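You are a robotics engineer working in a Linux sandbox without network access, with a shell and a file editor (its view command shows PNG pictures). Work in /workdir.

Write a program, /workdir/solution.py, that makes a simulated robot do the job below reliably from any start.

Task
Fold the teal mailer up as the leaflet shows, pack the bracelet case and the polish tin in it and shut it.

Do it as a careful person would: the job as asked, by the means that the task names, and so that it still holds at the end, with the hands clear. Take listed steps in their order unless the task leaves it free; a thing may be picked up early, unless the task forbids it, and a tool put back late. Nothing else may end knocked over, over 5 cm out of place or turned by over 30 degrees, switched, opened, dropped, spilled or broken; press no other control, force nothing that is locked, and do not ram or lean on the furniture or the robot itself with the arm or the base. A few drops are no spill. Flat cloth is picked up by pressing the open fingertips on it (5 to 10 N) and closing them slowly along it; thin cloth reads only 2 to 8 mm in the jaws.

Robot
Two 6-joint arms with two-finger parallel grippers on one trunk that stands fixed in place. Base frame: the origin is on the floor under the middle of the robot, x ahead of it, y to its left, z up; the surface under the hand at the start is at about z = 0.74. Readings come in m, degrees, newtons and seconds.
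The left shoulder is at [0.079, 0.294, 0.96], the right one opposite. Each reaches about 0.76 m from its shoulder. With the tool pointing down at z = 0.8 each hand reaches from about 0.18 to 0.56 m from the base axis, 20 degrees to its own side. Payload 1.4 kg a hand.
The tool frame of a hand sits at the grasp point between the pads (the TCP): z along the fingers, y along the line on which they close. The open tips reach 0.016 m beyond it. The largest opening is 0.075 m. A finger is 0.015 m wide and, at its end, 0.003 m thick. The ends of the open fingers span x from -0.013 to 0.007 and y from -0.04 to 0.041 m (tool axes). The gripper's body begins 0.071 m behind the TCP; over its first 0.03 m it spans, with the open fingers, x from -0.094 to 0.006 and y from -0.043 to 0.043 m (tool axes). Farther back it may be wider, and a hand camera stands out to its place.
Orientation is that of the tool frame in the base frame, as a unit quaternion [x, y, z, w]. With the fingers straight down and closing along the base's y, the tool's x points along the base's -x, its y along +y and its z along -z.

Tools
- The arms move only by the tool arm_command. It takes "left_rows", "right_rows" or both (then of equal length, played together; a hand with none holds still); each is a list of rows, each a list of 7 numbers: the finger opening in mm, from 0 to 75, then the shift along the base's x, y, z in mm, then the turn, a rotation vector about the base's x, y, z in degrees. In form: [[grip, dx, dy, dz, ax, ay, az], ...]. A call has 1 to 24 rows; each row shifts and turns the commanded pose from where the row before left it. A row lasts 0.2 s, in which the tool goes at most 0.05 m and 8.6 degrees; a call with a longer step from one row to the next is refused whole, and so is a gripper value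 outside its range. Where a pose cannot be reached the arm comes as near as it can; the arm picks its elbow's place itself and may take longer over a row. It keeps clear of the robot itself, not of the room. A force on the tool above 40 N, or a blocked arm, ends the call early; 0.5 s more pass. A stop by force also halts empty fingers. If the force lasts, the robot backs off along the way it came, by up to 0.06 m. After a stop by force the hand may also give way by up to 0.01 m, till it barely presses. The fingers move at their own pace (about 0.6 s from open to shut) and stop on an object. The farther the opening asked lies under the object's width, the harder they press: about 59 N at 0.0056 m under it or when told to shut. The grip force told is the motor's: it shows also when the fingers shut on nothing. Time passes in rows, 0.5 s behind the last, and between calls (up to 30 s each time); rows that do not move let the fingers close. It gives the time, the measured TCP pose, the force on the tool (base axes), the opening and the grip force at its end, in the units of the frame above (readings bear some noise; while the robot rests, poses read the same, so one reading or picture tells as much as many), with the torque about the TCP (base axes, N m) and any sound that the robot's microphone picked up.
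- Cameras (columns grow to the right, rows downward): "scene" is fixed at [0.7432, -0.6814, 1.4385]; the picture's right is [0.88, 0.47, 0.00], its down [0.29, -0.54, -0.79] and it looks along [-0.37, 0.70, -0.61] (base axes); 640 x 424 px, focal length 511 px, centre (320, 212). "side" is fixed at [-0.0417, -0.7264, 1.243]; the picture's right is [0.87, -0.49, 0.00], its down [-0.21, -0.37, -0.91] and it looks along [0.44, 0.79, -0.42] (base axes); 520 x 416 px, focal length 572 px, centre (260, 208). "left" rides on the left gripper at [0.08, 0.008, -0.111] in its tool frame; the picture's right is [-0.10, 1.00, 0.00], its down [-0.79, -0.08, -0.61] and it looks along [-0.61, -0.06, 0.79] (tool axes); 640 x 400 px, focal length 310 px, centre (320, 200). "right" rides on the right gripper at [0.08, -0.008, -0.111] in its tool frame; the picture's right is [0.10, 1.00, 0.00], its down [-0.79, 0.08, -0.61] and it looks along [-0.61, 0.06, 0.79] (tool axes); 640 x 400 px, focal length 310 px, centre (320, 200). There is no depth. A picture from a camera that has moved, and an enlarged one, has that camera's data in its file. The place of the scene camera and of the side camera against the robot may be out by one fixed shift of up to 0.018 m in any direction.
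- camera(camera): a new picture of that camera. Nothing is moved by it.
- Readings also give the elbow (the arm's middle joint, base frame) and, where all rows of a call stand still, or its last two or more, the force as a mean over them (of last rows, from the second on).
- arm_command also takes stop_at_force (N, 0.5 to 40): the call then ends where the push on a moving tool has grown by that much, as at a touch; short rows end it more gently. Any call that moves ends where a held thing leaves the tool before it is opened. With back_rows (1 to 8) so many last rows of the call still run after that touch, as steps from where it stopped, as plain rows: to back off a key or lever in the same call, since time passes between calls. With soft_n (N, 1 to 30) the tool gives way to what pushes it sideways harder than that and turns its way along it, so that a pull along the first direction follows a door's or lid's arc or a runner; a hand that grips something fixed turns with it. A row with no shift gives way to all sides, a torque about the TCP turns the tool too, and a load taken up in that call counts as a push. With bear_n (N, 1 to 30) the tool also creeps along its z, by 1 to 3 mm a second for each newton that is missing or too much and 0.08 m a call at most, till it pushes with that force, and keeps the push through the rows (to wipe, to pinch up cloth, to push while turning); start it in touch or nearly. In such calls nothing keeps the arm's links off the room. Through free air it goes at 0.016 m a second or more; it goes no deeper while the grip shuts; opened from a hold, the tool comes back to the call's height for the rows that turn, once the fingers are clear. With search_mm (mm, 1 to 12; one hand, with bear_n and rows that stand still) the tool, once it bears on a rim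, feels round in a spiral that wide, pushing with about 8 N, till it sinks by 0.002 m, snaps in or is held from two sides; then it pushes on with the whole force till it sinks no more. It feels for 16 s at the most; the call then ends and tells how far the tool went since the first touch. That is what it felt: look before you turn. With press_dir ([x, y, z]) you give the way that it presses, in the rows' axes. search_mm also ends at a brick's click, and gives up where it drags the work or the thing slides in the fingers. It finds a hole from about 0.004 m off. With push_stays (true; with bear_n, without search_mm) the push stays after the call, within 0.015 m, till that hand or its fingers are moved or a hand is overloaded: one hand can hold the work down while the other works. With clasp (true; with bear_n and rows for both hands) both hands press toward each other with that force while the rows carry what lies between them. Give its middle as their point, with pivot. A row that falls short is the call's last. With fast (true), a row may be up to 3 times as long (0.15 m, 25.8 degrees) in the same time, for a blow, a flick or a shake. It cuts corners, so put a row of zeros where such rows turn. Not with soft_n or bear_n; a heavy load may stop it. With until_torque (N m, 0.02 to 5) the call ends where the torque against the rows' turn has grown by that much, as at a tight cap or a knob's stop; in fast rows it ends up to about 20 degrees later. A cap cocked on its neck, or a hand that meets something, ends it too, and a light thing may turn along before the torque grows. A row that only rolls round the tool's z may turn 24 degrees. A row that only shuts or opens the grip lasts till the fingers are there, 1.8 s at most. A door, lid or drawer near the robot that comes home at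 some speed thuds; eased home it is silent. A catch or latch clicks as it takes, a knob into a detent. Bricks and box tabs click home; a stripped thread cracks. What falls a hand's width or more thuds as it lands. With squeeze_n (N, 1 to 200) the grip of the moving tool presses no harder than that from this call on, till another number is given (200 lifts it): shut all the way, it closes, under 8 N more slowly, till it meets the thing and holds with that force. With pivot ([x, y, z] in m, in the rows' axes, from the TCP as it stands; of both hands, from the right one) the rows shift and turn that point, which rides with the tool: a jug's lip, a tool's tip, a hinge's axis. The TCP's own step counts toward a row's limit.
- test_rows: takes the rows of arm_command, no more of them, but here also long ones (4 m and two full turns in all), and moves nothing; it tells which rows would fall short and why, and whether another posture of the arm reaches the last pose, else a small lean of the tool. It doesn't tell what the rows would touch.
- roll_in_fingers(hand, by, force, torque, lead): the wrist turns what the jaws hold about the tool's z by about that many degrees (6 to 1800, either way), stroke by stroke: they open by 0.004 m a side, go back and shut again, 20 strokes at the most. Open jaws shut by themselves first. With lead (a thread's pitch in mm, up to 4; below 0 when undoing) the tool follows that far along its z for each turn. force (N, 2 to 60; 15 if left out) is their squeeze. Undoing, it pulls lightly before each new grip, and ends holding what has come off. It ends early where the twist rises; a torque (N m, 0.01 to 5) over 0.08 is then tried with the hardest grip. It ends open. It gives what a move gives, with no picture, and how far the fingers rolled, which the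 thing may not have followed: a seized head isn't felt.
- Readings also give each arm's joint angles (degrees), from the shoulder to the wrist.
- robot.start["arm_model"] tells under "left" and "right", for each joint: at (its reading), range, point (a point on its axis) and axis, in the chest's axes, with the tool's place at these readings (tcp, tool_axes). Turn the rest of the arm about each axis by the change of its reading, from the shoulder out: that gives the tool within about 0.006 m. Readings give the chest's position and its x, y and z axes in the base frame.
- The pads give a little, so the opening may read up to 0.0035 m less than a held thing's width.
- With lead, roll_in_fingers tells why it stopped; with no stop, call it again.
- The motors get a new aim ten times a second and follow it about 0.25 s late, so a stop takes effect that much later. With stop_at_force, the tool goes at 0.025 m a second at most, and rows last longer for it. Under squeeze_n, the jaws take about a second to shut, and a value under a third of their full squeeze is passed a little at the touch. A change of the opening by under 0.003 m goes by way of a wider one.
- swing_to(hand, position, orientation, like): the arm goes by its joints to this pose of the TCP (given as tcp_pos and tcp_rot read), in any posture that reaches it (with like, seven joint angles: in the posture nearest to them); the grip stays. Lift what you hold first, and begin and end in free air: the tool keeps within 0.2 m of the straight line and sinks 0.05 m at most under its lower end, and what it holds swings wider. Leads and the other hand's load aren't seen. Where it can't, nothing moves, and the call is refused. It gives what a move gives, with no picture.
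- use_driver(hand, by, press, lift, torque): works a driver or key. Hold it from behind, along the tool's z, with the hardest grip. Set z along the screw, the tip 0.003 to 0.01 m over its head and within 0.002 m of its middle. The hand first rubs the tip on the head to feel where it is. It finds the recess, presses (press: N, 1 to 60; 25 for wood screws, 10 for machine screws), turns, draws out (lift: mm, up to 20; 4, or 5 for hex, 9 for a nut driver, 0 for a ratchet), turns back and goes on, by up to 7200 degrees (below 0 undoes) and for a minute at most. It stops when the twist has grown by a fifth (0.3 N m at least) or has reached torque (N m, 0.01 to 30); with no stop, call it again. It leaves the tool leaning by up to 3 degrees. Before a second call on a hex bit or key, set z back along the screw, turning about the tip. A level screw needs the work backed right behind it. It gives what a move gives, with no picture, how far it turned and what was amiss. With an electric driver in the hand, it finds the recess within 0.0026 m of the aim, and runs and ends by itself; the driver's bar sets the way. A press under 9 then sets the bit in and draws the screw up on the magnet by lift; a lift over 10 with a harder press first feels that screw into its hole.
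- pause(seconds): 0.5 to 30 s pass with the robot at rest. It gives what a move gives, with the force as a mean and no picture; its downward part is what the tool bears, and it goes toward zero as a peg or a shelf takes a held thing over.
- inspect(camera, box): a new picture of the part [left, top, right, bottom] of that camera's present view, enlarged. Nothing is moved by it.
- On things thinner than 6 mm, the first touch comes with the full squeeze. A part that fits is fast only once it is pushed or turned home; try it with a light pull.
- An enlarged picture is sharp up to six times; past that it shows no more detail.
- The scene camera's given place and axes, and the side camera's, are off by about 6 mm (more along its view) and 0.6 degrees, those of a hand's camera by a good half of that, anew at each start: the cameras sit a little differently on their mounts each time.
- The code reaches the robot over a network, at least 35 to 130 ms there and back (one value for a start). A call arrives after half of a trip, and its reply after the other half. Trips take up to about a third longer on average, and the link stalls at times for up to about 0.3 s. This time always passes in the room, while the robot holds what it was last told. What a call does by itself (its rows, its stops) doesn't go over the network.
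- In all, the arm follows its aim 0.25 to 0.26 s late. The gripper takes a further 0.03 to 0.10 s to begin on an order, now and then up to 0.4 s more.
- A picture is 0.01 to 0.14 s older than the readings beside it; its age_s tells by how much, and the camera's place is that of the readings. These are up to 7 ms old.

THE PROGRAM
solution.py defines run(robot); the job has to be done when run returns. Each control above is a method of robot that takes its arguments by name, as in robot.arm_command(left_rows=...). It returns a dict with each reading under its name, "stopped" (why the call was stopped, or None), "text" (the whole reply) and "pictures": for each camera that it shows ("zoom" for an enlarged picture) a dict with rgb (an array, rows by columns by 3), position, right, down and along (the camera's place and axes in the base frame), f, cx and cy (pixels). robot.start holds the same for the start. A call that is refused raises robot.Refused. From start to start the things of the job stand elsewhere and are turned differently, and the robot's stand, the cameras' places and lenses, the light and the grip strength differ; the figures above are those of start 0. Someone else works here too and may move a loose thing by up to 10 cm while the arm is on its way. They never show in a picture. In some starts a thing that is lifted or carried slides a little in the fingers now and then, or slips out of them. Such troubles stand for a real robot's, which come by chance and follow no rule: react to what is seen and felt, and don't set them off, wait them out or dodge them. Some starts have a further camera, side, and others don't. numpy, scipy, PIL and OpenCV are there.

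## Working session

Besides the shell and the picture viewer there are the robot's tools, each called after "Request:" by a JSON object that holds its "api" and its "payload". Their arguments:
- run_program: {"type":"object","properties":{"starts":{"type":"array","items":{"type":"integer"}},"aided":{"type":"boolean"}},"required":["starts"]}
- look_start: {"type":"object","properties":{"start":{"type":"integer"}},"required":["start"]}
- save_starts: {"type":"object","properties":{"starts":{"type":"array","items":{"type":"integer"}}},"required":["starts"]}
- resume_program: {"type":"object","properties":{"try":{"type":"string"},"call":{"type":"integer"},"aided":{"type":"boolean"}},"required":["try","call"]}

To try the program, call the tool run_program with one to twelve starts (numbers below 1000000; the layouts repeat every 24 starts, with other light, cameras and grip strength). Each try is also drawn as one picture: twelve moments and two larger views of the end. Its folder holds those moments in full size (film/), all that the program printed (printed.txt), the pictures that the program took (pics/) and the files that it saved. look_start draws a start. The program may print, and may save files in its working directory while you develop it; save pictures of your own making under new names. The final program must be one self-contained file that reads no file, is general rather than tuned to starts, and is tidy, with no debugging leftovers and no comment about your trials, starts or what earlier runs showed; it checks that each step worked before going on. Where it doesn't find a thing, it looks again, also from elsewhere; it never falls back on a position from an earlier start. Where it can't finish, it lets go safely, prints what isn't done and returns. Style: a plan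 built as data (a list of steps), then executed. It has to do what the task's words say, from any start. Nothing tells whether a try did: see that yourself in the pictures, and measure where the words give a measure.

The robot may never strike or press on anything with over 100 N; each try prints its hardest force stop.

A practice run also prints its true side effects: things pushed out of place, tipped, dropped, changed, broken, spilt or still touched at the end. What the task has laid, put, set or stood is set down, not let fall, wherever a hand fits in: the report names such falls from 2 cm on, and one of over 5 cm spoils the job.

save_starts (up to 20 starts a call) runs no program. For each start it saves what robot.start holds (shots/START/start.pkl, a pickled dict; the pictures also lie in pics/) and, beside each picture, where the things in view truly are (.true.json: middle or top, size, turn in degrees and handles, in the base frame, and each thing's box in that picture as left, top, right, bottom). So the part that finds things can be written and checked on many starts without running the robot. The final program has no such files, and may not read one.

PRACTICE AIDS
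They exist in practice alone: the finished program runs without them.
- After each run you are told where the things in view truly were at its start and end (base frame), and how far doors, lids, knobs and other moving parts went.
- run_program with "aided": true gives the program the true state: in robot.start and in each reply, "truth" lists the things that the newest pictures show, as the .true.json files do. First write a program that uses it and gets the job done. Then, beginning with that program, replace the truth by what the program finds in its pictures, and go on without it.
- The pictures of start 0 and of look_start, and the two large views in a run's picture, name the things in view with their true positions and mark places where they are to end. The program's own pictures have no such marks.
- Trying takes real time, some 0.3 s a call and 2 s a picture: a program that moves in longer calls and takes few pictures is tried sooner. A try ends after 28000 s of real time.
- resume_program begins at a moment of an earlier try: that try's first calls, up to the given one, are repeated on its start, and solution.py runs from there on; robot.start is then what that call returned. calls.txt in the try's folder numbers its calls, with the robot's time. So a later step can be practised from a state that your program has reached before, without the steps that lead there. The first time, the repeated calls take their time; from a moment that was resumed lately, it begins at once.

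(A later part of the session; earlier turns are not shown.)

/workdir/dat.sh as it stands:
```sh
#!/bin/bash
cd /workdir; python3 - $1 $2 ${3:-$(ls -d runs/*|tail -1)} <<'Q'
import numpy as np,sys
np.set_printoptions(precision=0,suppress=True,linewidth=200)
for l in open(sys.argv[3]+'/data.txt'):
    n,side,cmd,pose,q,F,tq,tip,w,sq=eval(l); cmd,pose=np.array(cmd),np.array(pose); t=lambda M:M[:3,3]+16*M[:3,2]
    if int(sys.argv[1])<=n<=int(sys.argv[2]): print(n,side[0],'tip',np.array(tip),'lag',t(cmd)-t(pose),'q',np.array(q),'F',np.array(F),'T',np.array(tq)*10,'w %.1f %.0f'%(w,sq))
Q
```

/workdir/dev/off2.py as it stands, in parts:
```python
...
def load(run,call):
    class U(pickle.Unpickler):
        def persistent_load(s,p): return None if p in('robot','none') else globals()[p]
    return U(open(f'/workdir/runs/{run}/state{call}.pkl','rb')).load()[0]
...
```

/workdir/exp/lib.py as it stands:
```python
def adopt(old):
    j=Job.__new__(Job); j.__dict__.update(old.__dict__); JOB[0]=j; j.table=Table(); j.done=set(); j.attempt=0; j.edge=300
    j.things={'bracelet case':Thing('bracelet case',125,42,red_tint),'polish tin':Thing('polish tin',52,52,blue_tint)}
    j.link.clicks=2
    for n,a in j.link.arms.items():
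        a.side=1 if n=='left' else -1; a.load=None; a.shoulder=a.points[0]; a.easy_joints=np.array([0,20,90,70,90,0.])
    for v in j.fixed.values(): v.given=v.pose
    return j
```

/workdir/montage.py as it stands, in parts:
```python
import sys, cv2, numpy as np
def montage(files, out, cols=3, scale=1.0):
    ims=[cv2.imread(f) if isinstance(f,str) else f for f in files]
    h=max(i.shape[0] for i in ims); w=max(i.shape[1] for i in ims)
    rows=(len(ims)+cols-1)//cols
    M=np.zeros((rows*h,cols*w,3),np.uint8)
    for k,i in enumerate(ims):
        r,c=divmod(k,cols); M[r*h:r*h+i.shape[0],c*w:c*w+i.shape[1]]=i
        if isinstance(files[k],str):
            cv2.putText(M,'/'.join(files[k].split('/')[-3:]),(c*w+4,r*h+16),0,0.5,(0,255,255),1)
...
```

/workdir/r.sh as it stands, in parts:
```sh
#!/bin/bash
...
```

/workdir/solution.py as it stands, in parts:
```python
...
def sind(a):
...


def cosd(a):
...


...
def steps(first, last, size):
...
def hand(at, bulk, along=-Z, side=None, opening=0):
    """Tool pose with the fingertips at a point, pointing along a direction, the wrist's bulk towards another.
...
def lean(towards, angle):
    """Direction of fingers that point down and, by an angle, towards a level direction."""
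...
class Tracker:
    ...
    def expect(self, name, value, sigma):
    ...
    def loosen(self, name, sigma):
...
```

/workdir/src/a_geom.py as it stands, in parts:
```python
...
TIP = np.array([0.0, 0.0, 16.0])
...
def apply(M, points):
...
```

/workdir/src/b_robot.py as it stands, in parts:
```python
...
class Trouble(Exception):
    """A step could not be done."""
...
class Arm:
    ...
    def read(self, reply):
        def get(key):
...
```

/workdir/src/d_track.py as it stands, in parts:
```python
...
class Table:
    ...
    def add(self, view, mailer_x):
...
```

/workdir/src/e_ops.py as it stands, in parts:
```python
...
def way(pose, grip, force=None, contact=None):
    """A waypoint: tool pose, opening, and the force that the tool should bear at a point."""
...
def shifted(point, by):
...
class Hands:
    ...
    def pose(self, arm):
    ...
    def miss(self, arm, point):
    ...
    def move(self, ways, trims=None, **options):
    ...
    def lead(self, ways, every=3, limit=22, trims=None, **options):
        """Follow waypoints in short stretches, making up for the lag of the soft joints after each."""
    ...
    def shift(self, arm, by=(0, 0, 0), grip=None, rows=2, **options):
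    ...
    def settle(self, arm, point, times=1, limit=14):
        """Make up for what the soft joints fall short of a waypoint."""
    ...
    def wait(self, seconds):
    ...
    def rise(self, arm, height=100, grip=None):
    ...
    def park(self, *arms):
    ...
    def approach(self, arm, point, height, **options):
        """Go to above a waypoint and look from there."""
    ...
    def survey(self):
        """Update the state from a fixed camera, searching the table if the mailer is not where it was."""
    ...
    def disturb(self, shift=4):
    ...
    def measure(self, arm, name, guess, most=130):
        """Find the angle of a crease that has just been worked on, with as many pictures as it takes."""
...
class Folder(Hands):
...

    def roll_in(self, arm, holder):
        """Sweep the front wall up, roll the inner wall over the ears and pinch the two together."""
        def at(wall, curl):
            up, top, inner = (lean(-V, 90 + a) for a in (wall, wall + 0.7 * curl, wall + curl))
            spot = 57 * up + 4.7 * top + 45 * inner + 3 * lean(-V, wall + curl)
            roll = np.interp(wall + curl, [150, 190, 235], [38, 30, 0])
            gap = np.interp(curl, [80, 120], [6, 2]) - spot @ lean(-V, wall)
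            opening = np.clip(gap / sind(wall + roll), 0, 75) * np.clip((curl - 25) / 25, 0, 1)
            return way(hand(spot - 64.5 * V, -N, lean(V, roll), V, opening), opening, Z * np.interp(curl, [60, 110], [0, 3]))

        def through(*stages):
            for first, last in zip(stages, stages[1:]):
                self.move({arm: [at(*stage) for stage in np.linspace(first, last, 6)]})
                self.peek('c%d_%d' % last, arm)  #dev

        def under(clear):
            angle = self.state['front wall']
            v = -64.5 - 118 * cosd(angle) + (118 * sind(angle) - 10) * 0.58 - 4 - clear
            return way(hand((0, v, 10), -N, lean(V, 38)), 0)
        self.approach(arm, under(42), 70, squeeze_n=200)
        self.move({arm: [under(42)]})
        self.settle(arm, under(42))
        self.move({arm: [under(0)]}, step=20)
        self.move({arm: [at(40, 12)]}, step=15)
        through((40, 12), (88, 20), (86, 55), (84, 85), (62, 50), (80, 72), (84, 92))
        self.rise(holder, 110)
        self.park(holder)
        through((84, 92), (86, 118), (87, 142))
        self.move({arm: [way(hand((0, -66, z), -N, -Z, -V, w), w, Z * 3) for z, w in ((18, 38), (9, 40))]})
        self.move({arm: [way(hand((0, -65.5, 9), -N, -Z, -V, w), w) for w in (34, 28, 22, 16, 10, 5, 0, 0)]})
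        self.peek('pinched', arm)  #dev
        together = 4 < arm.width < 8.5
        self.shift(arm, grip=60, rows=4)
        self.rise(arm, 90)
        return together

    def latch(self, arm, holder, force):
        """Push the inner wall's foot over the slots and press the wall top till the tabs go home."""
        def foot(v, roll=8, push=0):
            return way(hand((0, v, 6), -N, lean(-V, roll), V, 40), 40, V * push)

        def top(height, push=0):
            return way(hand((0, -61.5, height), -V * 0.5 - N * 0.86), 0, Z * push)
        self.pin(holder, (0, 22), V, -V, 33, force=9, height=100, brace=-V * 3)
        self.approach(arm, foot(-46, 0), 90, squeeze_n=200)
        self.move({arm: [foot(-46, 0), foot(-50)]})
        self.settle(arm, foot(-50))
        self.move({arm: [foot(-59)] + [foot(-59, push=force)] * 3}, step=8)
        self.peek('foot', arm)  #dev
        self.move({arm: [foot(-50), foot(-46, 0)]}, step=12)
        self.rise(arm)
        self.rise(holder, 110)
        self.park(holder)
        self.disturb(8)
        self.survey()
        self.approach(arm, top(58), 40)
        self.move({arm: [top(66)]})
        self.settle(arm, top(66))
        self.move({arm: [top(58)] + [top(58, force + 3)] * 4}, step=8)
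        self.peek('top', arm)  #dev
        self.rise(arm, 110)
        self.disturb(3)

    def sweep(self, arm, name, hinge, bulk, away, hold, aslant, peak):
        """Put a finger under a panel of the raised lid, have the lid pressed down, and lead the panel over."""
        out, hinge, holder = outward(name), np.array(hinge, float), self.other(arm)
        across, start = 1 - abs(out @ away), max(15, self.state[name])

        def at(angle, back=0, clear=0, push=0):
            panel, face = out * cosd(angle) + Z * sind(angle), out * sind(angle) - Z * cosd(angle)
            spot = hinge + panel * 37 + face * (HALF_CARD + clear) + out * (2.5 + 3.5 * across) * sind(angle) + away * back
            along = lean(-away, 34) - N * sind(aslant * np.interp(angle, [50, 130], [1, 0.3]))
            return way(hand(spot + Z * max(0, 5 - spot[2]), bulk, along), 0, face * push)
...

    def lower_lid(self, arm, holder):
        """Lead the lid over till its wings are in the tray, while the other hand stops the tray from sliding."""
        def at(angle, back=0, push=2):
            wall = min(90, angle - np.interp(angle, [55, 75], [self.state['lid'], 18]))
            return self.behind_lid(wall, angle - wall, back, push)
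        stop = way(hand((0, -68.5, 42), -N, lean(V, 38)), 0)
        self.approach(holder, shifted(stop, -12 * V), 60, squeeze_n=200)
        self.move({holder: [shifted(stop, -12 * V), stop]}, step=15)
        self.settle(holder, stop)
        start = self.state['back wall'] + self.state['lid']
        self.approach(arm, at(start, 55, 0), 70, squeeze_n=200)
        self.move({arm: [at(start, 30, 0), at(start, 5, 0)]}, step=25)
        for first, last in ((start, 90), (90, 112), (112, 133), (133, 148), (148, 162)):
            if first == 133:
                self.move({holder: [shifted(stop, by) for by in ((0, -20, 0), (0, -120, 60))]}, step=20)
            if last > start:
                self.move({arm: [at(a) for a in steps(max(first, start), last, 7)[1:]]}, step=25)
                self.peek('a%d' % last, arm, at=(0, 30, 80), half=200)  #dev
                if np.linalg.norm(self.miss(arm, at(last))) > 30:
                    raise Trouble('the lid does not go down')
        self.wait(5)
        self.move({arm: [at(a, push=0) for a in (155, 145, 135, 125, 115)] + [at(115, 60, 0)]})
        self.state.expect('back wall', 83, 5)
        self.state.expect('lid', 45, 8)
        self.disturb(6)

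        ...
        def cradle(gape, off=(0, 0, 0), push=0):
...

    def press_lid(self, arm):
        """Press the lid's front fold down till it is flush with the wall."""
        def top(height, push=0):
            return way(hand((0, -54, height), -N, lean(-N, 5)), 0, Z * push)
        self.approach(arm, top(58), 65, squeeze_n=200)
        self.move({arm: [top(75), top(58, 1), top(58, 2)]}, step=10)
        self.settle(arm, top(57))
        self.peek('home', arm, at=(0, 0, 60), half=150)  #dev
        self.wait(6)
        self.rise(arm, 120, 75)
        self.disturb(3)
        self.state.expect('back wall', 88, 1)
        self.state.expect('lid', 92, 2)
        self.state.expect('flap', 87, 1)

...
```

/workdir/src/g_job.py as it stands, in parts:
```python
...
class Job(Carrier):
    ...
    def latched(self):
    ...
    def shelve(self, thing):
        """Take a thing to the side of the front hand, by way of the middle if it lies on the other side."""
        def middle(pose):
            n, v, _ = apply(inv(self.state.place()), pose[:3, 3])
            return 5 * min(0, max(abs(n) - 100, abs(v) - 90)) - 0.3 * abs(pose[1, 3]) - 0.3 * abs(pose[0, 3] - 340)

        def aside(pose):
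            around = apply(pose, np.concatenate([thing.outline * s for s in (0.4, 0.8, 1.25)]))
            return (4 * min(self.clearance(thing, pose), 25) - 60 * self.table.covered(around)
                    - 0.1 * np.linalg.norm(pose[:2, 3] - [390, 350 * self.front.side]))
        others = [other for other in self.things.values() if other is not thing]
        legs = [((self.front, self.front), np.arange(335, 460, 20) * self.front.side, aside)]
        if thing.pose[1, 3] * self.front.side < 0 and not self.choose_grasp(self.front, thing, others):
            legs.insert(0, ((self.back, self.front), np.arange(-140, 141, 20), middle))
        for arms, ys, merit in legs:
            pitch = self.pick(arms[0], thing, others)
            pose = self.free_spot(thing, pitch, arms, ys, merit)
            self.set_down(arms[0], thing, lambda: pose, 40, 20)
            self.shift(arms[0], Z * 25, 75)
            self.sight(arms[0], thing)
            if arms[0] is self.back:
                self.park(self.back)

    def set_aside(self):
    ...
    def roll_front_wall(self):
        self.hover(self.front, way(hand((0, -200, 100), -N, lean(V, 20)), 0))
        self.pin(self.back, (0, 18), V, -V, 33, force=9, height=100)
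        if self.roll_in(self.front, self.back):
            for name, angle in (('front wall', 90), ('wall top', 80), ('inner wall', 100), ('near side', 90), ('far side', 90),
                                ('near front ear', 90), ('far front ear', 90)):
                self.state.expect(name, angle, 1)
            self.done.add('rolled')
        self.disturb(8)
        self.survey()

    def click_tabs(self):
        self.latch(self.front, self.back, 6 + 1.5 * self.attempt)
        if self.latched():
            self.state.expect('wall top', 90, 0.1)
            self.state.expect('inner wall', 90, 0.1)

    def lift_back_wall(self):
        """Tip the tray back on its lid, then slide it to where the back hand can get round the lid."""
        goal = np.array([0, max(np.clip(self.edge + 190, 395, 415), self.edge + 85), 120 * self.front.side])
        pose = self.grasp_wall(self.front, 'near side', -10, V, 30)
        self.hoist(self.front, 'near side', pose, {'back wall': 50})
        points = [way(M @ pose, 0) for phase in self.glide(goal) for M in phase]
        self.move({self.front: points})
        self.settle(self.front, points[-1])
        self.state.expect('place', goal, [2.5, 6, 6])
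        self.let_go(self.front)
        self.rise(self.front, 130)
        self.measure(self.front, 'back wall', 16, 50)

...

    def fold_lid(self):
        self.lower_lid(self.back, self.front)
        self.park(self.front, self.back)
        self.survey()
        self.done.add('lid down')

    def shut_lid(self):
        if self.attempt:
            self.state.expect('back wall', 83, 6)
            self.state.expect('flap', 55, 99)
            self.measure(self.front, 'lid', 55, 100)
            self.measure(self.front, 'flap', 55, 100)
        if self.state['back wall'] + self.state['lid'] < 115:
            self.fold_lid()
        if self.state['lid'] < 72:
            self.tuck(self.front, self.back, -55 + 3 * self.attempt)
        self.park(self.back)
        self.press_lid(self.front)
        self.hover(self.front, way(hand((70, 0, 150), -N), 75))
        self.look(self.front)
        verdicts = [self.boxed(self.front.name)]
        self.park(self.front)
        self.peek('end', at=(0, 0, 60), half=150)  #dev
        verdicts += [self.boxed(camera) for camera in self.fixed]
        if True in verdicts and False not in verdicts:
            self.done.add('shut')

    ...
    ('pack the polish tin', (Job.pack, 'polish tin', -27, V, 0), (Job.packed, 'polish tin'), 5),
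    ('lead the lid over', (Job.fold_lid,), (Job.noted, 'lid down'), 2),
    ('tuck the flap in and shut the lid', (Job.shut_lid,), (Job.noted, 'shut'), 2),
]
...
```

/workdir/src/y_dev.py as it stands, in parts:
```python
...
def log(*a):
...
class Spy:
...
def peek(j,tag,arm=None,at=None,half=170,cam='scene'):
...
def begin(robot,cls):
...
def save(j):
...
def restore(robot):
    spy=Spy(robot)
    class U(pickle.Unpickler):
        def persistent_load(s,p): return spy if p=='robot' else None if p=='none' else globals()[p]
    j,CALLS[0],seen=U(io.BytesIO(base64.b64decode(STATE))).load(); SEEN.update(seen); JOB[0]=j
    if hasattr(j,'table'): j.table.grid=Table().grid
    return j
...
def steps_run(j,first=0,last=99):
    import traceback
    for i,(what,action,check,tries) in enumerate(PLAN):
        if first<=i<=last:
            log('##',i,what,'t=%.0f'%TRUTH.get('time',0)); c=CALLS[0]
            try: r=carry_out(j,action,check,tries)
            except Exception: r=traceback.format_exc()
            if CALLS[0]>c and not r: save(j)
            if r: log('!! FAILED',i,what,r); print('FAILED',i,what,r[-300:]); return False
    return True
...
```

View /workdir/pics/m.png

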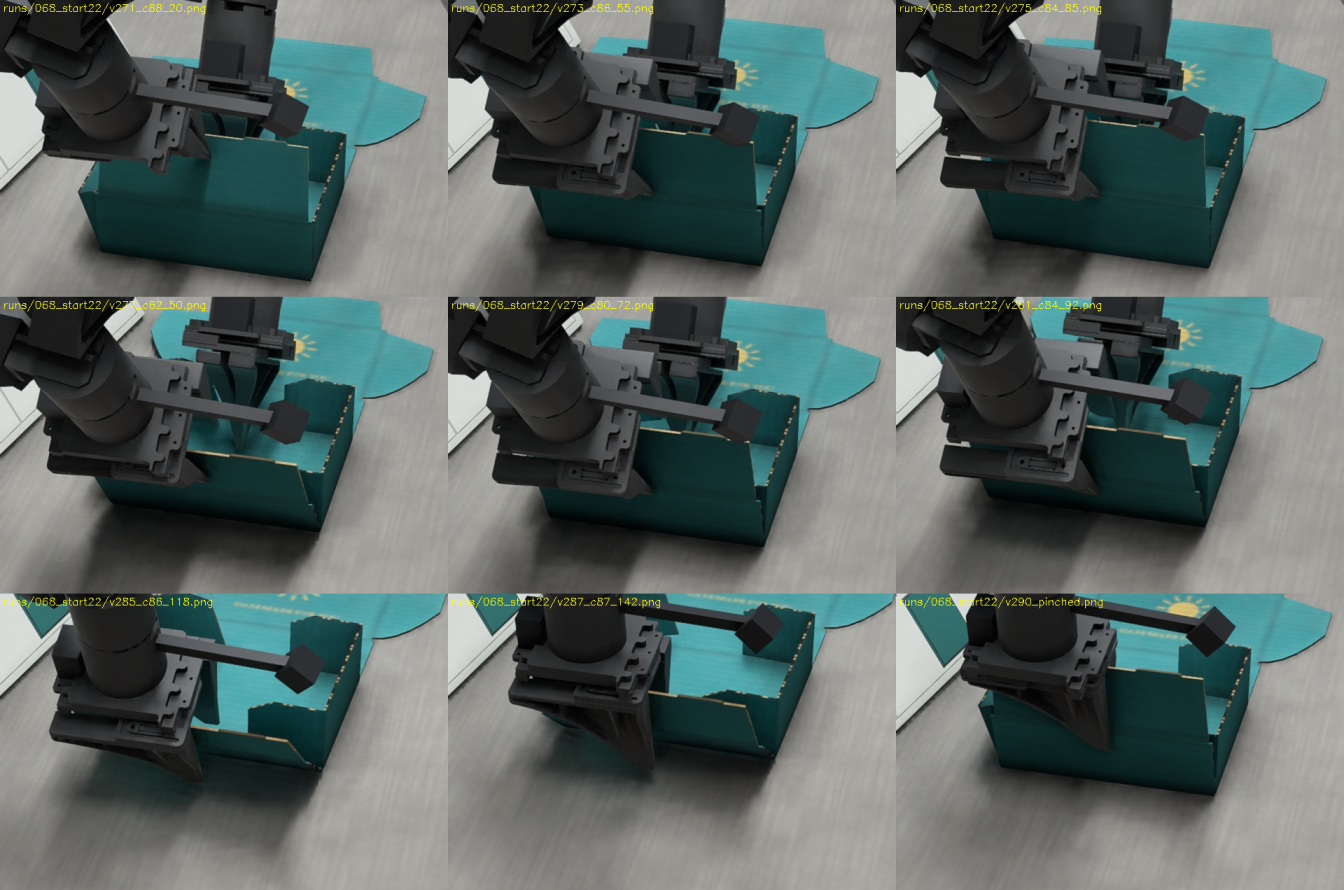

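```bash
cd /workdir; d=runs/068_start6; python3 montage.py pics/m.png 3 0.65 $d/v406*.png $d/v419*.png $d/v432*.png $d/v445*.png $d/v484*.png $d/v549*.png $d/v556*.png $d/o560*.png $d/v576*.png; ./dat.sh 399 419 $d | cut -c1-150; sed -n 1,85p src/a_geom.py | grep -A12 -E "^def (hand|lean|steps)"; grep -A28 "def follow" src/b_robot.py
```

```text
399 l tip [22. 23.  3.] lag [-3.  4.  2.] q [26. 51. 83. 42. 85. 29.] F [ 4. -2. -1.] T [0. 0. 0.] w 0.1 41
400 l tip [19. 25.  1.] lag [  2.   3. -24.] q [26. 52. 81. 43. 85. 29.] F [-4.  3. 10.] T [0. 0. 0.] w 0.1 40
401 r tip [-119.  241.  119.] lag [-0. -1. -4.] q [ 7. 51. 63. 42. 59. 18.] F [-5. -1. -0.] T [-1.  0.  0.] w 0.1 39
403 r tip [-123.  242.    8.] lag [-3. -0. -3.] q [ 7. 61. 70. 24. 58. 18.] F [-1.  0.  1.] T [-1.  1. -0.] w 0.1 39
404 r tip [-119.  242.    4.] lag [-3. -1. -2.] q [ 7. 61. 72. 23. 58. 18.] F [ 6. -0. -0.] T [-1.  0. -0.] w 0.1 38
405 r tip [-122.  210.   11.] lag [-3.  5. -2.] q [10. 62. 70. 23. 60. 22.] F [-7. -3.  0.] T [ 1. -1.  1.] w 0.1 38
407 l tip [18. 25. 79.] lag [-1.  1.  6.] q [26. 46. 73. 58. 85. 29.] F [ 0.  1. -1.] T [-0. -0.  0.] w 0.1 41
408 l tip [  4. 162.  12.] lag [-6.  2. -4.] q [32. 58. 73. 29. 65. 39.] F [-4.  4.  4.] T [1. 0. 0.] w 0.1 41
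409 l tip [  8. 160.   4.] lag [-8.  3. -1.] q [32. 58. 76. 26. 65. 39.] F [ 4. -1.  1.] T [ 1. -0. -0.] w 0.1 41
410 l tip [  6. 160.  -0.] lag [  1.  13. -45.] q [32. 59. 74. 28. 64. 38.] F [-8.  7. 14.] T [1. 0. 0.] w 0.1 41
411 r tip [-116.  200.   19.] lag [-2.  3.  6.] q [11. 61. 69. 25. 60. 23.] F [ 3. -0. -2.] T [ 0. -0.  0.] w 0.1 39
412 r tip [-99. 194.  32.] lag [-2.  2.  4.] q [12. 58. 72. 27. 58. 23.] F [-8. -1.  0.] T [ 0. -1. -1.] w 0.1 38
413 r tip [-88. 198.  35.] lag [-3. -0. -2.] q [12. 58. 70. 32. 57. 21.] F [ 3.  1. -0.] T [-0.  0.  0.] w 0.1 38
414 r tip [-72. 202.  27.] lag [-3. -1. -4.] q [12. 59. 69. 37. 56. 18.] F [-5. -0.  1.] T [-0. -0. -1.] w 0.1 39
415 r tip [-55. 205.   9.] lag [0. 0. 3.] q [12. 59. 73. 35. 57. 17.] F [ 5.  0. -2.] T [0. 1. 0.] w 0.1 38
416 r tip [-51. 205.   4.] lag [-1. -0. -2.] q [12. 58. 75. 32. 58. 18.] F [ 8. -0. -2.] T [ 1. -0.  1.] w 0.1 39
417 r tip [-49. 203.   4.] lag [-1.  1.  2.] q [13. 58. 76. 32. 58. 18.] F [ 3. -0.  0.] T [-0.  0.  0.] w 0.1 38
def steps(first, last, size):
    return np.linspace(first, last, int(abs(last - first) / size) + 2)


def gap(points, point):
    """Level distance from the convex hull of some points to another; below zero inside."""
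    return -cv2.pointPolygonTest(cv2.convexHull(np.float32(points[:, :2])), (float(point[0]), float(point[1])), True)


def hand(at, bulk, along=-Z, side=None, opening=0):
    """Tool pose with the fingertips at a point, pointing along a direction, the wrist's bulk towards another.

    With a side, it is the pad of the finger on that side that lies at the point.
    """
    z = unit(along)
    x = unit(np.dot(bulk, z) * z - bulk)
    R = np.array([x, np.cross(z, x), z]).T
    pad = 0 if side is None else np.sign(R[:, 1] @ side) * opening / 2
    return frame(R, np.asarray(at, float) - R @ (TIP + [0, pad, 0]))


def lean(towards, angle):
    """Direction of fingers that point down and, by an angle, towards a level direction."""
    return np.asarray(towards) * sind(angle) - Z * cosd(angle)


    def follow(self, ways, step=35, turn=8, **options):
        """Lead each arm through its list of (commanded pose, opening); what cannot be reached is skipped."""
        paths, setbacks = {arm: self.divide(arm, way, step, turn) for arm, way in ways.items()}, 0
        while any(paths.values()) and setbacks < 4:
            count = min(24, max(map(len, paths.values())))
            parts = {arm: (path + (path[-1:] or [(arm.command, arm.grip)]) * count)[:count] for arm, path in paths.items()}
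            paths = {arm: path[count:] for arm, path in paths.items()}
            if not self.play(parts, options):
                paths = {arm: self.divide(arm, self.remainder(arm, parts[arm]) + path, step, turn) for arm, path in paths.items()}
                setbacks += 1

    @staticmethod
    def distance(A, B, step, turn):
        return max(np.linalg.norm(B[:3, 3] - A[:3, 3]) / step, np.linalg.norm(rotvec(B[:3, :3] @ A[:3, :3].T)) / turn)

    def divide(self, arm, way, step, turn):
        path, last, grip = [], arm.command, arm.grip
        for pose, opening in way:
            count = int(self.distance(last, pose, step, turn)) + 1
            spin, shift = rotvec(pose[:3, :3] @ last[:3, :3].T), pose[:3, 3] - last[:3, 3]
            for s in np.arange(1, count + 1) / count:
                path.append((about(last[:3, 3], s * spin, s * shift) @ last, grip + s * (opening - grip)))
            last, grip = pose, opening
        return path

    def remainder(self, arm, part):
        reached = int(np.argmin([self.distance(arm.command, pose, 1, 0.3) for pose, _ in part]))
        return part[min(reached + 2 * ('out of reach' in self.text), len(part) - 1):]
```

View /workdir/pics/m.png

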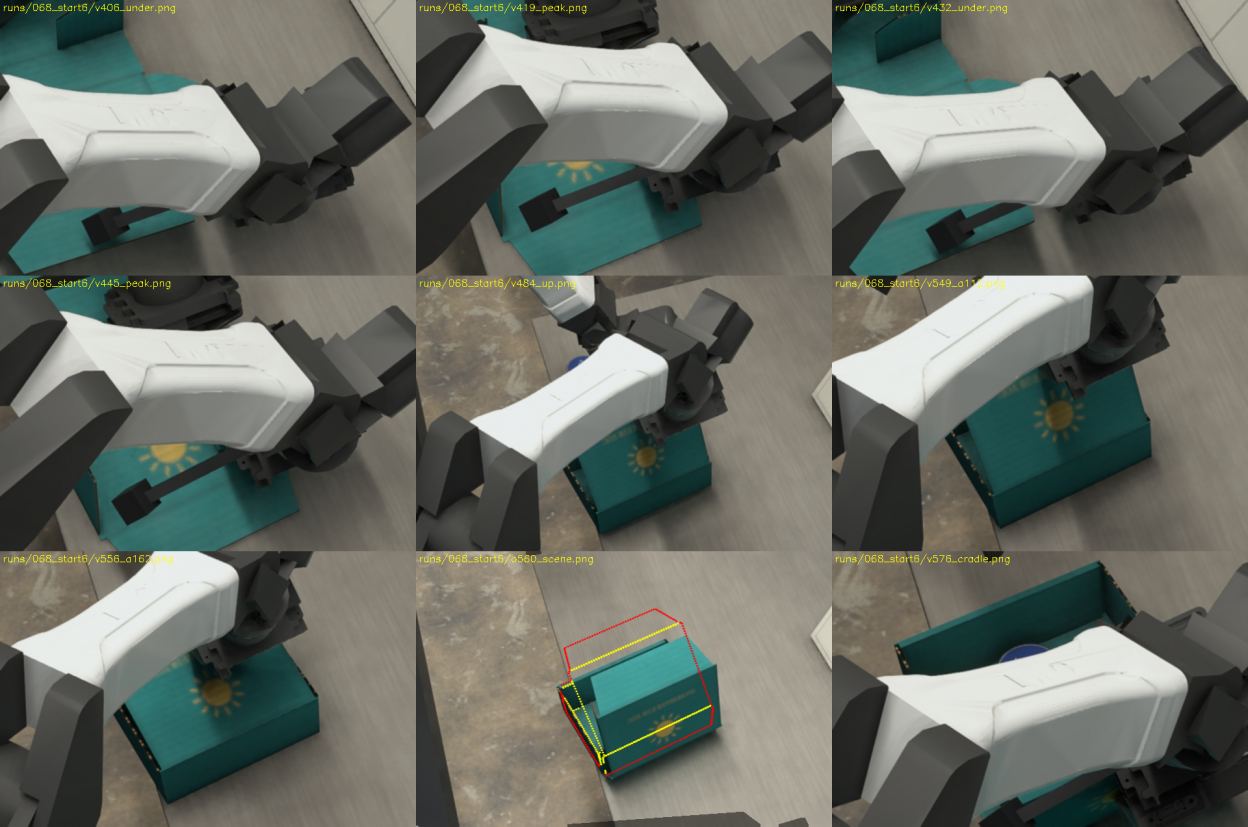

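```bash
cd /workdir; cp -r src src_bak_068
python3 - <<'E'
import re
p='src/e_ops.py'; s=open(p).read()
a=s.index("    def roll_in(self"); b=s.index("    def latch(self")
s=s[:a]+'''    def roll_in(self, arm, holder):
        """Sweep the front wall up and roll the inner wall over the ears, while the outer finger backs the front wall."""
        def at(wall, curl, lever, wide=1):
            up, top, inner = (lean(-V, 90 + a) for a in (wall, wall + 0.7 * curl, wall + curl))
            spot = 57 * up + 4.7 * top + lever * inner + 3 * lean(-V, wall + curl)
            roll = np.interp(wall + curl, [150, 190, 235], [38, 30, 0])
            gap = np.interp(curl, [80, 120], [6, 2]) - spot @ lean(-V, wall)
            opening = wide * np.interp(curl, [55, 85], [56, min(75, gap / sind(wall + roll))])
            return way(hand(spot - 64.5 * V, -N, lean(V, roll), V, opening), opening, Z * np.interp(curl, [60, 105], [0, 150 / lever]))

        def through(*stages, wide=1):
            for first, last in zip(stages, stages[1:]):
                self.move({arm: [at(*stage, wide) for stage in np.linspace(first, last, 6)]})
                self.peek('c%d_%d_%d' % last, arm)  #dev

        def under(clear):
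            angle = self.state['front wall']
            v = -64.5 - 118 * cosd(angle) + (118 * sind(angle) - 10) * 0.58 - 4 - clear
            return way(hand((0, v, 10), -N, lean(V, 38)), 0)
        self.approach(arm, under(42), 70, squeeze_n=200)
        self.move({arm: [under(42)]})
        self.settle(arm, under(42))
        self.move({arm: [under(0)]}, step=20)
        self.move({arm: [at(40, 12, 40, 0)]}, step=15)
        through((40, 12, 40), (76, 12, 34), wide=0)
        self.move({arm: [way(at(76, 12, 34)[0], 0)] * 3 + [at(76, 12, 34)] * 4})
        through((76, 12, 34), (88, 20, 38), (86, 55, 42), (84, 85, 44), (62, 50, 42), (80, 72, 36), (84, 92, 24), (85, 108, 22))
        self.rise(holder, 110)
        self.park(holder)
        through((85, 108, 22), (86, 122, 38), (87, 142, 45))

    def clamp(self, arm, squeeze):
        """Pinch the front wall and the inner wall together, then rub the inner one down so that its tabs go home."""
        def at(height, grip, push=0):
            return way(hand((0, -65.5, height), -N, -Z, -V, grip), grip, Z * push)
        self.move({arm: [at(20, 38, 3), at(13, 40, 3)]})
        self.move({arm: [at(13, width) for width in (34, 28, 22, 16, 10, 5, 0, 0)]})
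        self.peek('pinched', arm)  #dev
        together = 4 < arm.width < 8.5
        if together:
            self.shift(arm, rows=3, squeeze_n=squeeze)
            self.peek('eased', arm)  #dev
            for push in (8, 14, 20):
                if self.link.clicks < 2:
                    self.move({arm: [at(8, 0, push)] * 2}, step=8)
                    self.peek('rub%d' % push, arm)  #dev
            self.move({arm: [at(10, 0)]}, step=12)
        self.shift(arm, grip=60, rows=4, squeeze_n=200)
        self.rise(arm, 90)
        return together

'''+s[b:]
s=s.replace("spot = hinge + panel * 37 + face","spot = hinge + panel * np.interp(angle, [20, 70], [30, 37]) + face")
a=s.index("    def lower_lid(self"); b=s.index("    def press_lid(self")
s=s[:a]+'''    def cradle(self, gape, back=0, clear=0, push=0):
        """Open jaws over the rear fold: one finger on the lid, the other behind the back wall."""
        wall = min(90, 180 - gape - np.interp(gape, [105, 125], [max(18, self.state['lid']), self.state['lid']]))
        roll = np.clip(gape + 8.5, 30, 39.5)
        lever = min(100, (75 * cosd(roll) - 2 - back) / max(cosd(gape), 0.1))
        face = lean(V, 180 - gape)
        spot = 64.5 * V + 57 * lean(V, 90 + wall) + lever * lean(-V, 90 + gape) + face * (2.5 + clear)
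        return way(hand(spot, -N, lean(-V, roll) - N * sind(7), -V, 75), 75, face * push, spot)

    def lower_lid(self, arm, holder):
        """Lead the lid over till it is ajar, while the other hand stops the tray from sliding."""
        stop = way(hand((0, -68.5, 42), -N, lean(V, 38)), 0)
        self.approach(holder, shifted(stop, -12 * V), 60, squeeze_n=200)
        self.move({holder: [shifted(stop, -12 * V), stop]}, step=15)
        self.settle(holder, stop)
        start = 180 - self.state['back wall'] - self.state['lid']
        self.approach(arm, shifted(self.cradle(start, 12), 55 * V), 70, squeeze_n=200)
        self.move({arm: [shifted(self.cradle(start, 12), V * by) for by in (30, 5)]}, step=25)
        for gape in (90, 68, 47):
            if gape < start:
                self.move({arm: [self.cradle(g, 12, push=2) for g in steps(start, gape, 7)[1:]]}, step=25)
                self.peek('a%d' % gape, arm, at=(0, 30, 80), half=200)  #dev
                start = gape
        self.move({holder: [shifted(stop, by) for by in ((0, -20, 0), (0, -60, 35))]}, step=20)
        path = [self.cradle(gape, back, push=1) for gape, back in ((43, 12), (39, 12), (35, 12), (32, 10), (31, 5), (31, 1), (31, 1), (31, 1))]
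        trims = self.lead({arm: path}, 2, 14, step=12)
        self.peek('cradle', arm, at=(0, 0, 80), half=150)  #dev
        log('   trim', trims[arm], self.miss(arm, path[-1]))  #dev
        self.state.expect('back wall', 89, 2)
        self.state.expect('lid', 60, 5)
        self.state.loosen('flap', 4)
        self.disturb(6)
        if np.linalg.norm(self.miss(arm, path[-1])) > 15:
            raise Trouble('the lid does not go down')
        return trims[arm]

    def tuck(self, arm, holder, trim, reach):
        """Push the flap's edge in over the front wall and lower the lid behind it."""
        def finger(v, z):
            return way(hand((0, v, z), -N, lean(V, 12) - N * sind(5)), 0)
        self.approach(arm, finger(-115, 75), 40, squeeze_n=200)
        edge = [(-40 - 49 * cosd(a), 120 - 49 * sind(a)) for a in np.linspace(min(self.state['flap'], 75) - 31, 68, 5)]
        path = [finger(v - 3, max(68, z - 14)) for v, z in edge] + [finger(reach, 68)] * 3
        self.move({arm: [shifted(path[0], -14 * V)]})
        self.settle(arm, shifted(path[0], -14 * V))
        trims = self.lead({arm: path, holder: [self.cradle(31)]}, 2, 22, {arm: np.zeros(3), holder: trim}, step=12)
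        self.peek('bent', arm, at=(0, 0, 80), half=150)  #dev
        log('   trim', trims[arm], self.miss(arm, path[-1]), trims[holder], self.miss(holder, self.cradle(31)))  #dev
        down = [self.cradle(gape, push=push) for gape, push in ((27, 1), (23, 2), (19, 3), (16, 3))]
        trims = self.lead({arm: [finger(reach, z) for z in (66, 64, 63, 63)], holder: down}, 2, 22, trims, step=8)
        self.peek('in', arm, at=(0, 0, 80), half=150)  #dev
        log('   trim', trims[arm], self.miss(arm, finger(reach, 63)), trims[holder], self.miss(holder, down[-1]))  #dev
        self.move({arm: [finger(-75, 68), finger(-125, 110)], holder: [self.cradle(14, push=2)]}, step=15)
        self.peek('off', holder, at=(0, 0, 80), half=150)  #dev
        self.state.expect('lid', 78, 5)
        self.disturb(5)
        if self.measure(arm, 'flap', 90, 110) < 78:
            raise Trouble('the flap stayed outside')
        self.move({holder: [self.cradle(5, push=3)] * 3}, step=8)
        self.wait(4)
        self.move({holder: [shifted(self.cradle(5), by) for by in ((0, 4, 5), (0, 20, 35), (0, 70, 120))]}, step=15)
        self.disturb(5)
        self.state.expect('lid', 88, 7)

'''+s[b:]
open(p,'w').write(s)
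p='src/g_job.py'; s=open(p).read()
s=s.replace("        if self.roll_in(self.front, self.back):\n","        self.roll_in(self.front, self.back)\n        if self.clamp(self.front, 10):\n")
a=s.index("    def fold_lid(self"); b=s.index("        self.park(self.back)\n        self.press_lid")
s=s[:a]+'''    def shut_lid(self):
        trim = self.lower_lid(self.back, self.front)
        self.tuck(self.front, self.back, trim, -55 + 3 * self.attempt)
'''+s[b:]
s=s.replace("    ('lead the lid over', (Job.fold_lid,), (Job.noted, 'lid down'), 2),\n","").replace("(Job.noted, 'shut'), 2)","(Job.noted, 'shut'), 1)")
open(p,'w').write(s)
p='src/y_dev.py'; s=open(p).read()
s=s.replace("    j,CALLS[0],seen=U(io.BytesIO(base64.b64decode(STATE))).load(); SEEN","    j,CALLS[0],seen=min((U(io.BytesIO(base64.b64decode(x))).load() for x in STATES),key=lambda x:sum(np.abs(a.pose[:3,3]-1000*np.array(robot.start[n+'_tcp_pos'])).sum()+np.abs(a.joints-np.delete(np.array(robot.start[n+'_joint angles']),2) if len(a.joints)==6 else a.joints-np.array(robot.start[n+'_joint angles'])).sum() for n,a in x[0].link.arms.items())); SEEN")
s=s.replace("            if CALLS[0]>c and not r: save(j)","            if CALLS[0]>c and not r: j.next_step=i+1; save(j)")
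open(p,'w').write(s)
E
grep -n "def read" -A12 src/b_robot.py
cat > mk.sh <<'E'
#!/bin/bash
# mk.sh runfile [RUN:CALL ...]
cd /workdir/src; cat [a-g]_*.py y_dev.py /workdir/exp/lib.py /workdir/exp/$1.py > ../solution.py; shift
echo "STATES=[]" >> ../solution.py
for a in "$@"; do echo "STATES.append('$(base64 -w0 ../runs/${a%:*}/state${a#*:}.pkl)')" >> ../solution.py; done
python3 -m py_compile ../solution.py; ls -la ../solution.py
E
grep -B1 "## 11" runs/068_start*/log.txt | grep saved; grep -B1 "## 20" runs/068_start6/log.txt
```

```text
28:    def read(self, reply):
29-        def get(key):
30-            return np.array(reply[f'{self.name}_{key}'])
31-        self.pose = frame(Rotation.from_quat(get('tcp_rot')).as_matrix(), get('tcp_pos') * 1000)
32-        self.joints = get('joint angles')[self.JOINTS]
33-        self.force, self.torque = get('wrist_force'), get('wrist_torque')
34-        self.width, self.squeeze = float(get('width')) * 1000, float(get('grasp_force'))
35-
36-    def chain(self, joints):
37-        """Tool pose, joint axes and points on them at these joint angles."""
38-        M, axes, points = np.eye(4), [], []
39-        for axis, point, turn in zip(self.axes, self.points, joints - self.zero):
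40-            axes.append(M[:3, :3] @ axis)
runs/068_start1/log.txt-saved 287 t 418.3
runs/068_start12/log.txt-saved 291 t 416.3
runs/068_start22/log.txt-saved 259 t 376.5
runs/068_start5/log.txt-saved 278 t 377.4
runs/068_start6/log.txt-saved 266 t 390.3
saved 538 t 769.7
## 20 lead the lid over t=770
```

```bash
cd /workdir; python3 - <<'E'
import re
p='src/y_dev.py'; s=open(p).read()
s=s.replace("+np.abs(a.joints-np.delete(np.array(robot.start[n+'_joint angles']),2) if len(a.joints)==6 else a.joints-np.array(robot.start[n+'_joint angles'])).sum()","+np.abs(a.joints-np.array(robot.start[n+'_joint angles'])[a.JOINTS]).sum()")
open(p,'w').write(s)
E
cat > exp/b.py <<'E'
def run(robot):
    if robot.start['time']<1:
        j=begin(robot,Job); steps_run(j,0,99); return
    j=restore(robot); n=getattr(j,'next_step',20 if robot.start['time']>700 else 11)
    steps_run(j,n,{11:11}.get(n,99))
E
./mk.sh b 068_start1:287 068_start12:291 068_start22:259 068_start5:278 068_start6:266 068_start6:538
```

```text
-rw-r--r-- 1 agent agent 961816 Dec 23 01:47 ../solution.py
```

Request:
{"api": "resume_program", "payload": {"try": "068_start22", "call": 259, "aided": true}}

```text
start 22: the program ran to its end; ended at 439 s after 49 calls; force stops 0; side effects: none; picture: runs/069_start22/film.png
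truly, at the start (base frame, m): teal mailer middle [0.39, -0.061, 0.741], turned -179.0 degrees; bracelet case middle [0.285, 0.264, 0.748], turned -115.0 degrees; teal mailer inside top [0.39, -0.062, 0.742], turned -179.0 degrees; polish tin middle [0.242, -0.418, 0.748], turned 7.0 degrees; teal mailer right lid wing middle [0.288, -0.248, 0.741], turned to 0.0 degrees (shut 90.0, open 0.0); teal mailer right front ear middle [0.275, 0.03, 0.741], turned to -0.0 degrees (shut 90.0, open 0.0); teal mailer lid middle [0.392, -0.243, 0.741], turned to -0.0 degrees (shut 90.0, open 0.0); teal mailer wall top middle [0.389, 0.063, 0.741], turned to -0.0 degrees (shut 90.0, open 0.0); teal mailer inner wall middle [0.388, 0.094, 0.741], turned to -0.0 degrees (shut 90.0, open 0.0); teal mailer front wall middle [0.389, 0.033, 0.741], turned to -0.0 degrees (shut 90.0, open 0.0); teal mailer back wall middle [0.391, -0.154, 0.741], turned to -0.0 degrees (shut 90.0, open 0.0); teal mailer right back ear middle [0.276, -0.153, 0.741], turned to 0.0 degrees (shut 90.0, open 0.0); teal mailer lid flap middle [0.392, -0.329, 0.741], turned to -0.0 degrees (shut 90.0, open 0.0); teal mailer right side middle [0.275, -0.062, 0.741], turned to -0.0 degrees (shut 90.0, open 0.0); teal mailer left lid wing middle [0.495, -0.246, 0.741], turned to 0.0 degrees (shut 90.0, open 0.0); teal mailer left back ear middle [0.505, -0.151, 0.741], turned to 0.0 degrees (shut 90.0, open 0.0)
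truly, at the end (base frame, m): teal mailer middle [0.382, 0.038, 0.741], turned 178.0 degrees; bracelet case middle [0.39, 0.359, 0.748], turned -180.0 degrees; teal mailer inside top [0.382, 0.037, 0.742], turned 178.0 degrees; polish tin middle [0.383, 0.44, 0.748], turned 85.0 degrees; teal mailer wall top middle [0.384, 0.101, 0.798], turned to 79.8 degrees (shut 90.0, open 0.0); teal mailer inner wall middle [0.384, 0.098, 0.771], turned to 99.4 degrees (shut 90.0, open 0.0); teal mailer front wall middle [0.384, 0.103, 0.77], turned to 89.6 degrees (shut 90.0, open 0.0); teal mailer left front ear middle [0.441, 0.099, 0.77], turned to 89.6 degrees (shut 90.0, open 0.0); teal mailer right front ear middle [0.327, 0.102, 0.77], turned to 89.6 degrees (shut 90.0, open 0.0); teal mailer left side middle [0.468, 0.035, 0.77], turned to 88.8 degrees (shut 90.0, open 0.0); teal mailer right side middle [0.295, 0.041, 0.77], turned to 89.4 degrees (shut 90.0, open 0.0); teal mailer left back ear middle [0.437, -0.025, 0.77], turned to 91.7 degrees (shut 90.0, open 0.0); teal mailer right back ear middle [0.323, -0.023, 0.77], turned to 88.0 degrees (shut 90.0, open 0.0); teal mailer back wall middle [0.379, -0.055, 0.741], turned to 0.0 degrees (shut 90.0, open 0.0); teal mailer lid flap middle [0.373, -0.23, 0.741], turned to 0.4 degrees (shut 90.0, open 0.0); teal mailer lid middle [0.376, -0.145, 0.741], turned to -0.0 degrees (shut 90.0, open 0.0)
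truly, parts that move: teal mailer right lid wing turns from 90 (shut) to 0 (open) degrees: 0 at the start, 0 to 0.4 on the way, 0.3 at the end; teal mailer right front ear turns from 90 (shut) to 0 (open) degrees: -0 at the start, -14.5 to 153.7 on the way, 89.6 at the end; teal mailer lid turns from 90 (shut) to 0 (open) degrees: -0 at the start, -0.1 to 7.4 on the way, -0 at the end; teal mailer wall top turns from 90 (shut) to 0 (open) degrees: -0 at the start, -0.3 to 89 on the way, 79.8 at the end; teal mailer inner wall turns from 90 (shut) to 0 (open) degrees: -0 at the start, -0 to 106.9 on the way, 99.4 at the end; teal mailer front wall turns from 90 (shut) to 0 (open) degrees: -0 at the start, -0.1 to 90.6 on the way, 89.6 at the end; teal mailer back wall turns from 90 (shut) to 0 (open) degrees: -0 at the start, -2.1 to 5.1 on the way, 0 at the end; teal mailer right back ear turns from 90 (shut) to 0 (open) degrees: 0 at the start, -14.8 to 151.1 on the way, 88 at the end
```

```bash
cd /workdir; ./r.sh 0 .
```

```text
== runs/069_start22
## 11 roll the front wall over the ears t=0
265 left 0.94 fw=19/20~0 fw=11/-0~0
271 >> c76_12_34 iw=6 wt=6 fw=75 F [-3 -1 -2] tip [ 1 -86 91] w 0.0
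274 >> c88_20_38 fw=90 F [ 1 -3 -3] tip [ 2 -84 78] w 56.1
276 >> c86_55_42 wt=30 iw=13 nfe=95 ffe=98 F [-2 -3 2] tip [ 1 -66 71] w 56.1
278 >> c84_85_44 wt=64 ffe=110 fs=82 F [ 3 -2 2] tip [ 1 -56 54] w 60.2
280 >> c62_50_42 iw=3 wt=37 fw=70 nfe=91 ffe=92 F [-2 1 -0] tip [ 0 -100 77] w 55.9
282 >> c80_72_36 wt=54 iw=8 fw=86 F [-2 -1 1] tip [ -0 -62 66] w 51.8
284 >> c84_92_24 wt=82 iw=12 ffe=96 fs=88 F [ 1 -0 3] tip [ -2 -60 51] w 36.9
 [285] stopped in row 6 (left hand): the held thing left the tool; the commanded pose is now the measured one
287 >> c85_108_22 fw=88 wt=88 iw=55 ffe=90 F [-4 1 1] tip [ -4 -64 31] w 32.4
291 >> c86_122_38 iw=49 wt=85 F [ 5 -1 3] tip [ -5 -55 25] w 41.5
293 >> c87_142_45 iw=57 wt=89 F [ 0 -1 2] tip [ -4 -51 17] w 37.0
296 >> pinched iw=107 wt=74 tilt 1 F [ 2 -0 0] tip [ -0 -67 9] w 5.5
298 >> eased tilt 1 F [ 0 -1 -1] tip [ 1 -68 8] w 5.9
300 >> rub8 F [ 0 1 10] tip [ -1 -67 6] w 5.9
302 >> rub14 iw=101 wt=79 F [ 5 -1 18] tip [ -1 -67 4] w 6.0
304 >> rub20 F [ 6 -2 26] tip [ -1 -67 4] w 5.9
308 scene 0.86
saved 308 t 438.6
```

```bash
cd /workdir; python3 - <<'E'
p='src/e_ops.py'; s=open(p).read()
a=s.index("    def clamp(self"); b=s.index("    def sweep(self")
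s=s[:a]+'''    @staticmethod
    def astride(height, grip, push=0):
        """The jaws over the front wall, the outer pad against it."""
        return way(hand((0, -65.5, height), -N, -Z, -V, grip), grip, Z * push)

    def latch(self, arm, force):
        """Pinch the two walls together, rub the inner one's tabs into their slots and press the wall top till they click."""
        self.move({arm: [self.astride(20, 38, 3), self.astride(13, 40, 3)]})
        self.move({arm: [self.astride(13, width) for width in (34, 28, 22, 16, 10, 5, 0, 0)]})
        self.peek('pinched', arm)  #dev
        if not 4 < arm.width < 8.5:
            raise Trouble('the fingers do not hold the double wall')
        self.shift(arm, rows=3, squeeze_n=10)
        pinch = self.pose(arm)
        self.move({arm: [way(pinch, 0, Z * force * 2)] * 3}, step=8)
        self.peek('rubbed', arm)  #dev
        self.move({arm: [way(pinch, 0)]}, step=12)
        n, v, _ = apply(self.pose(arm), TIP)
        self.shift(arm, grip=45, rows=3, squeeze_n=200)
        self.rise(arm, 75)

        def top(height, push=0):
            return way(hand((n, v + 0.5, height), -V * 0.5 - N * 0.86), 0, Z * push)
        if self.link.clicks < 2:
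            self.move({arm: [top(75), top(75), top(66)]})
            self.settle(arm, top(66))
            self.move({arm: [top(58)] + [top(58, force)] * 4}, step=8)
            self.peek('top', arm)  #dev
        self.rise(arm, 110)

'''+s[b:]
open(p,'w').write(s)
p='src/g_job.py'; s=open(p).read()
a=s.index("        if self.clamp(self.front, 10):"); b=s.index("    def lift_back_wall")
s=s[:a]+'''        for name, angle in (('front wall', 90), ('wall top', 80), ('inner wall', 100), ('near side', 90), ('far side', 90),
                            ('near front ear', 90), ('far front ear', 90)):
            self.state.expect(name, angle, 1)
        self.done.add('rolled')

    def click_tabs(self):
        if self.attempt:
            self.approach(self.front, self.astride(20, 40), 70, squeeze_n=200)
        self.latch(self.front, 9 + self.attempt)
        self.disturb(8)
        self.survey()
        if self.latched():
            self.state.expect('wall top', 90, 0.1)
            self.state.expect('inner wall', 90, 0.1)

'''+s[b:]
open(p,'w').write(s)
E
sed -i 's/{11:11}/{11:12}/' exp/b.py; ./mk.sh b 068_start22:259
```

```text
-rw-r--r-- 1 agent agent 240715 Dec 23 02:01 ../solution.py
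```

Request:
{"api": "resume_program", "payload": {"try": "068_start22", "call": 259, "aided": true}}

```text
start 22: the program ran to its end; ended at 440 s after 48 calls; force stops 0; side effects: none; picture: runs/070_start22/film.png
truly, at the start (base frame, m): teal mailer middle [0.39, -0.061, 0.741], turned -179.0 degrees; bracelet case middle [0.285, 0.264, 0.748], turned -115.0 degrees; teal mailer inside top [0.39, -0.062, 0.742], turned -179.0 degrees; polish tin middle [0.242, -0.418, 0.748], turned 7.0 degrees; teal mailer right lid wing middle [0.288, -0.248, 0.741], turned to 0.0 degrees (shut 90.0, open 0.0); teal mailer right front ear middle [0.275, 0.03, 0.741], turned to -0.0 degrees (shut 90.0, open 0.0); teal mailer lid middle [0.392, -0.243, 0.741], turned to -0.0 degrees (shut 90.0, open 0.0); teal mailer wall top middle [0.389, 0.063, 0.741], turned to -0.0 degrees (shut 90.0, open 0.0); teal mailer inner wall middle [0.388, 0.094, 0.741], turned to -0.0 degrees (shut 90.0, open 0.0); teal mailer front wall middle [0.389, 0.033, 0.741], turned to -0.0 degrees (shut 90.0, open 0.0); teal mailer back wall middle [0.391, -0.154, 0.741], turned to -0.0 degrees (shut 90.0, open 0.0); teal mailer right back ear middle [0.276, -0.153, 0.741], turned to 0.0 degrees (shut 90.0, open 0.0); teal mailer lid flap middle [0.392, -0.329, 0.741], turned to -0.0 degrees (shut 90.0, open 0.0); teal mailer right side middle [0.275, -0.062, 0.741], turned to -0.0 degrees (shut 90.0, open 0.0); teal mailer left lid wing middle [0.495, -0.246, 0.741], turned to 0.0 degrees (shut 90.0, open 0.0); teal mailer left back ear middle [0.505, -0.151, 0.741], turned to 0.0 degrees (shut 90.0, open 0.0)
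truly, at the end (base frame, m): teal mailer middle [0.383, 0.035, 0.741], turned 179.0 degrees; bracelet case middle [0.39, 0.359, 0.748], turned -180.0 degrees; teal mailer inside top [0.383, 0.034, 0.742], turned 179.0 degrees; polish tin middle [0.383, 0.44, 0.748], turned 85.0 degrees; teal mailer wall top middle [0.384, 0.098, 0.798], turned to 88.4 degrees (shut 90.0, open 0.0); teal mailer inner wall middle [0.384, 0.095, 0.77], turned to 90.8 degrees (shut 90.0, open 0.0); teal mailer front wall middle [0.384, 0.1, 0.77], turned to 89.5 degrees (shut 90.0, open 0.0); teal mailer right front ear middle [0.327, 0.098, 0.769], turned to 89.6 degrees (shut 90.0, open 0.0); teal mailer left front ear middle [0.441, 0.097, 0.77], turned to 89.6 degrees (shut 90.0, open 0.0); teal mailer right side middle [0.297, 0.036, 0.77], turned to 89.6 degrees (shut 90.0, open 0.0); teal mailer left side middle [0.469, 0.034, 0.77], turned to 89.2 degrees (shut 90.0, open 0.0); teal mailer left back ear middle [0.439, -0.027, 0.77], turned to 91.8 degrees (shut 90.0, open 0.0); teal mailer right back ear middle [0.325, -0.027, 0.769], turned to 88.0 degrees (shut 90.0, open 0.0); teal mailer back wall middle [0.381, -0.058, 0.741], turned to 0.0 degrees (shut 90.0, open 0.0); teal mailer lid flap middle [0.379, -0.233, 0.741], turned to 0.4 degrees (shut 90.0, open 0.0); teal mailer lid middle [0.38, -0.148, 0.741], turned to -0.0 degrees (shut 90.0, open 0.0)
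truly, parts that move: teal mailer right lid wing turns from 90 (shut) to 0 (open) degrees: 0 at the start, 0 to 0.3 on the way, 0.3 at the end; teal mailer right front ear turns from 90 (shut) to 0 (open) degrees: -0 at the start, -0 to 95.2 on the way, 89.6 at the end; teal mailer lid turns from 90 (shut) to 0 (open) degrees: -0 at the start, -0.2 to 0.1 on the way, -0 at the end; teal mailer wall top turns from 90 (shut) to 0 (open) degrees: -0 at the start, -0 to 99.2 on the way, 88.4 at the end; teal mailer inner wall turns from 90 (shut) to 0 (open) degrees: -0 at the start, -0 to 102.4 on the way, 90.8 at the end; teal mailer front wall turns from 90 (shut) to 0 (open) degrees: -0 at the start, -0 to 90.6 on the way, 89.5 at the end; teal mailer back wall turns from 90 (shut) to 0 (open) degrees: -0 at the start, -0.9 to 0.1 on the way, 0 at the end; teal mailer right back ear turns from 90 (shut) to 0 (open) degrees: 0 at the start, 0 to 89.1 on the way, 88 at the end
```

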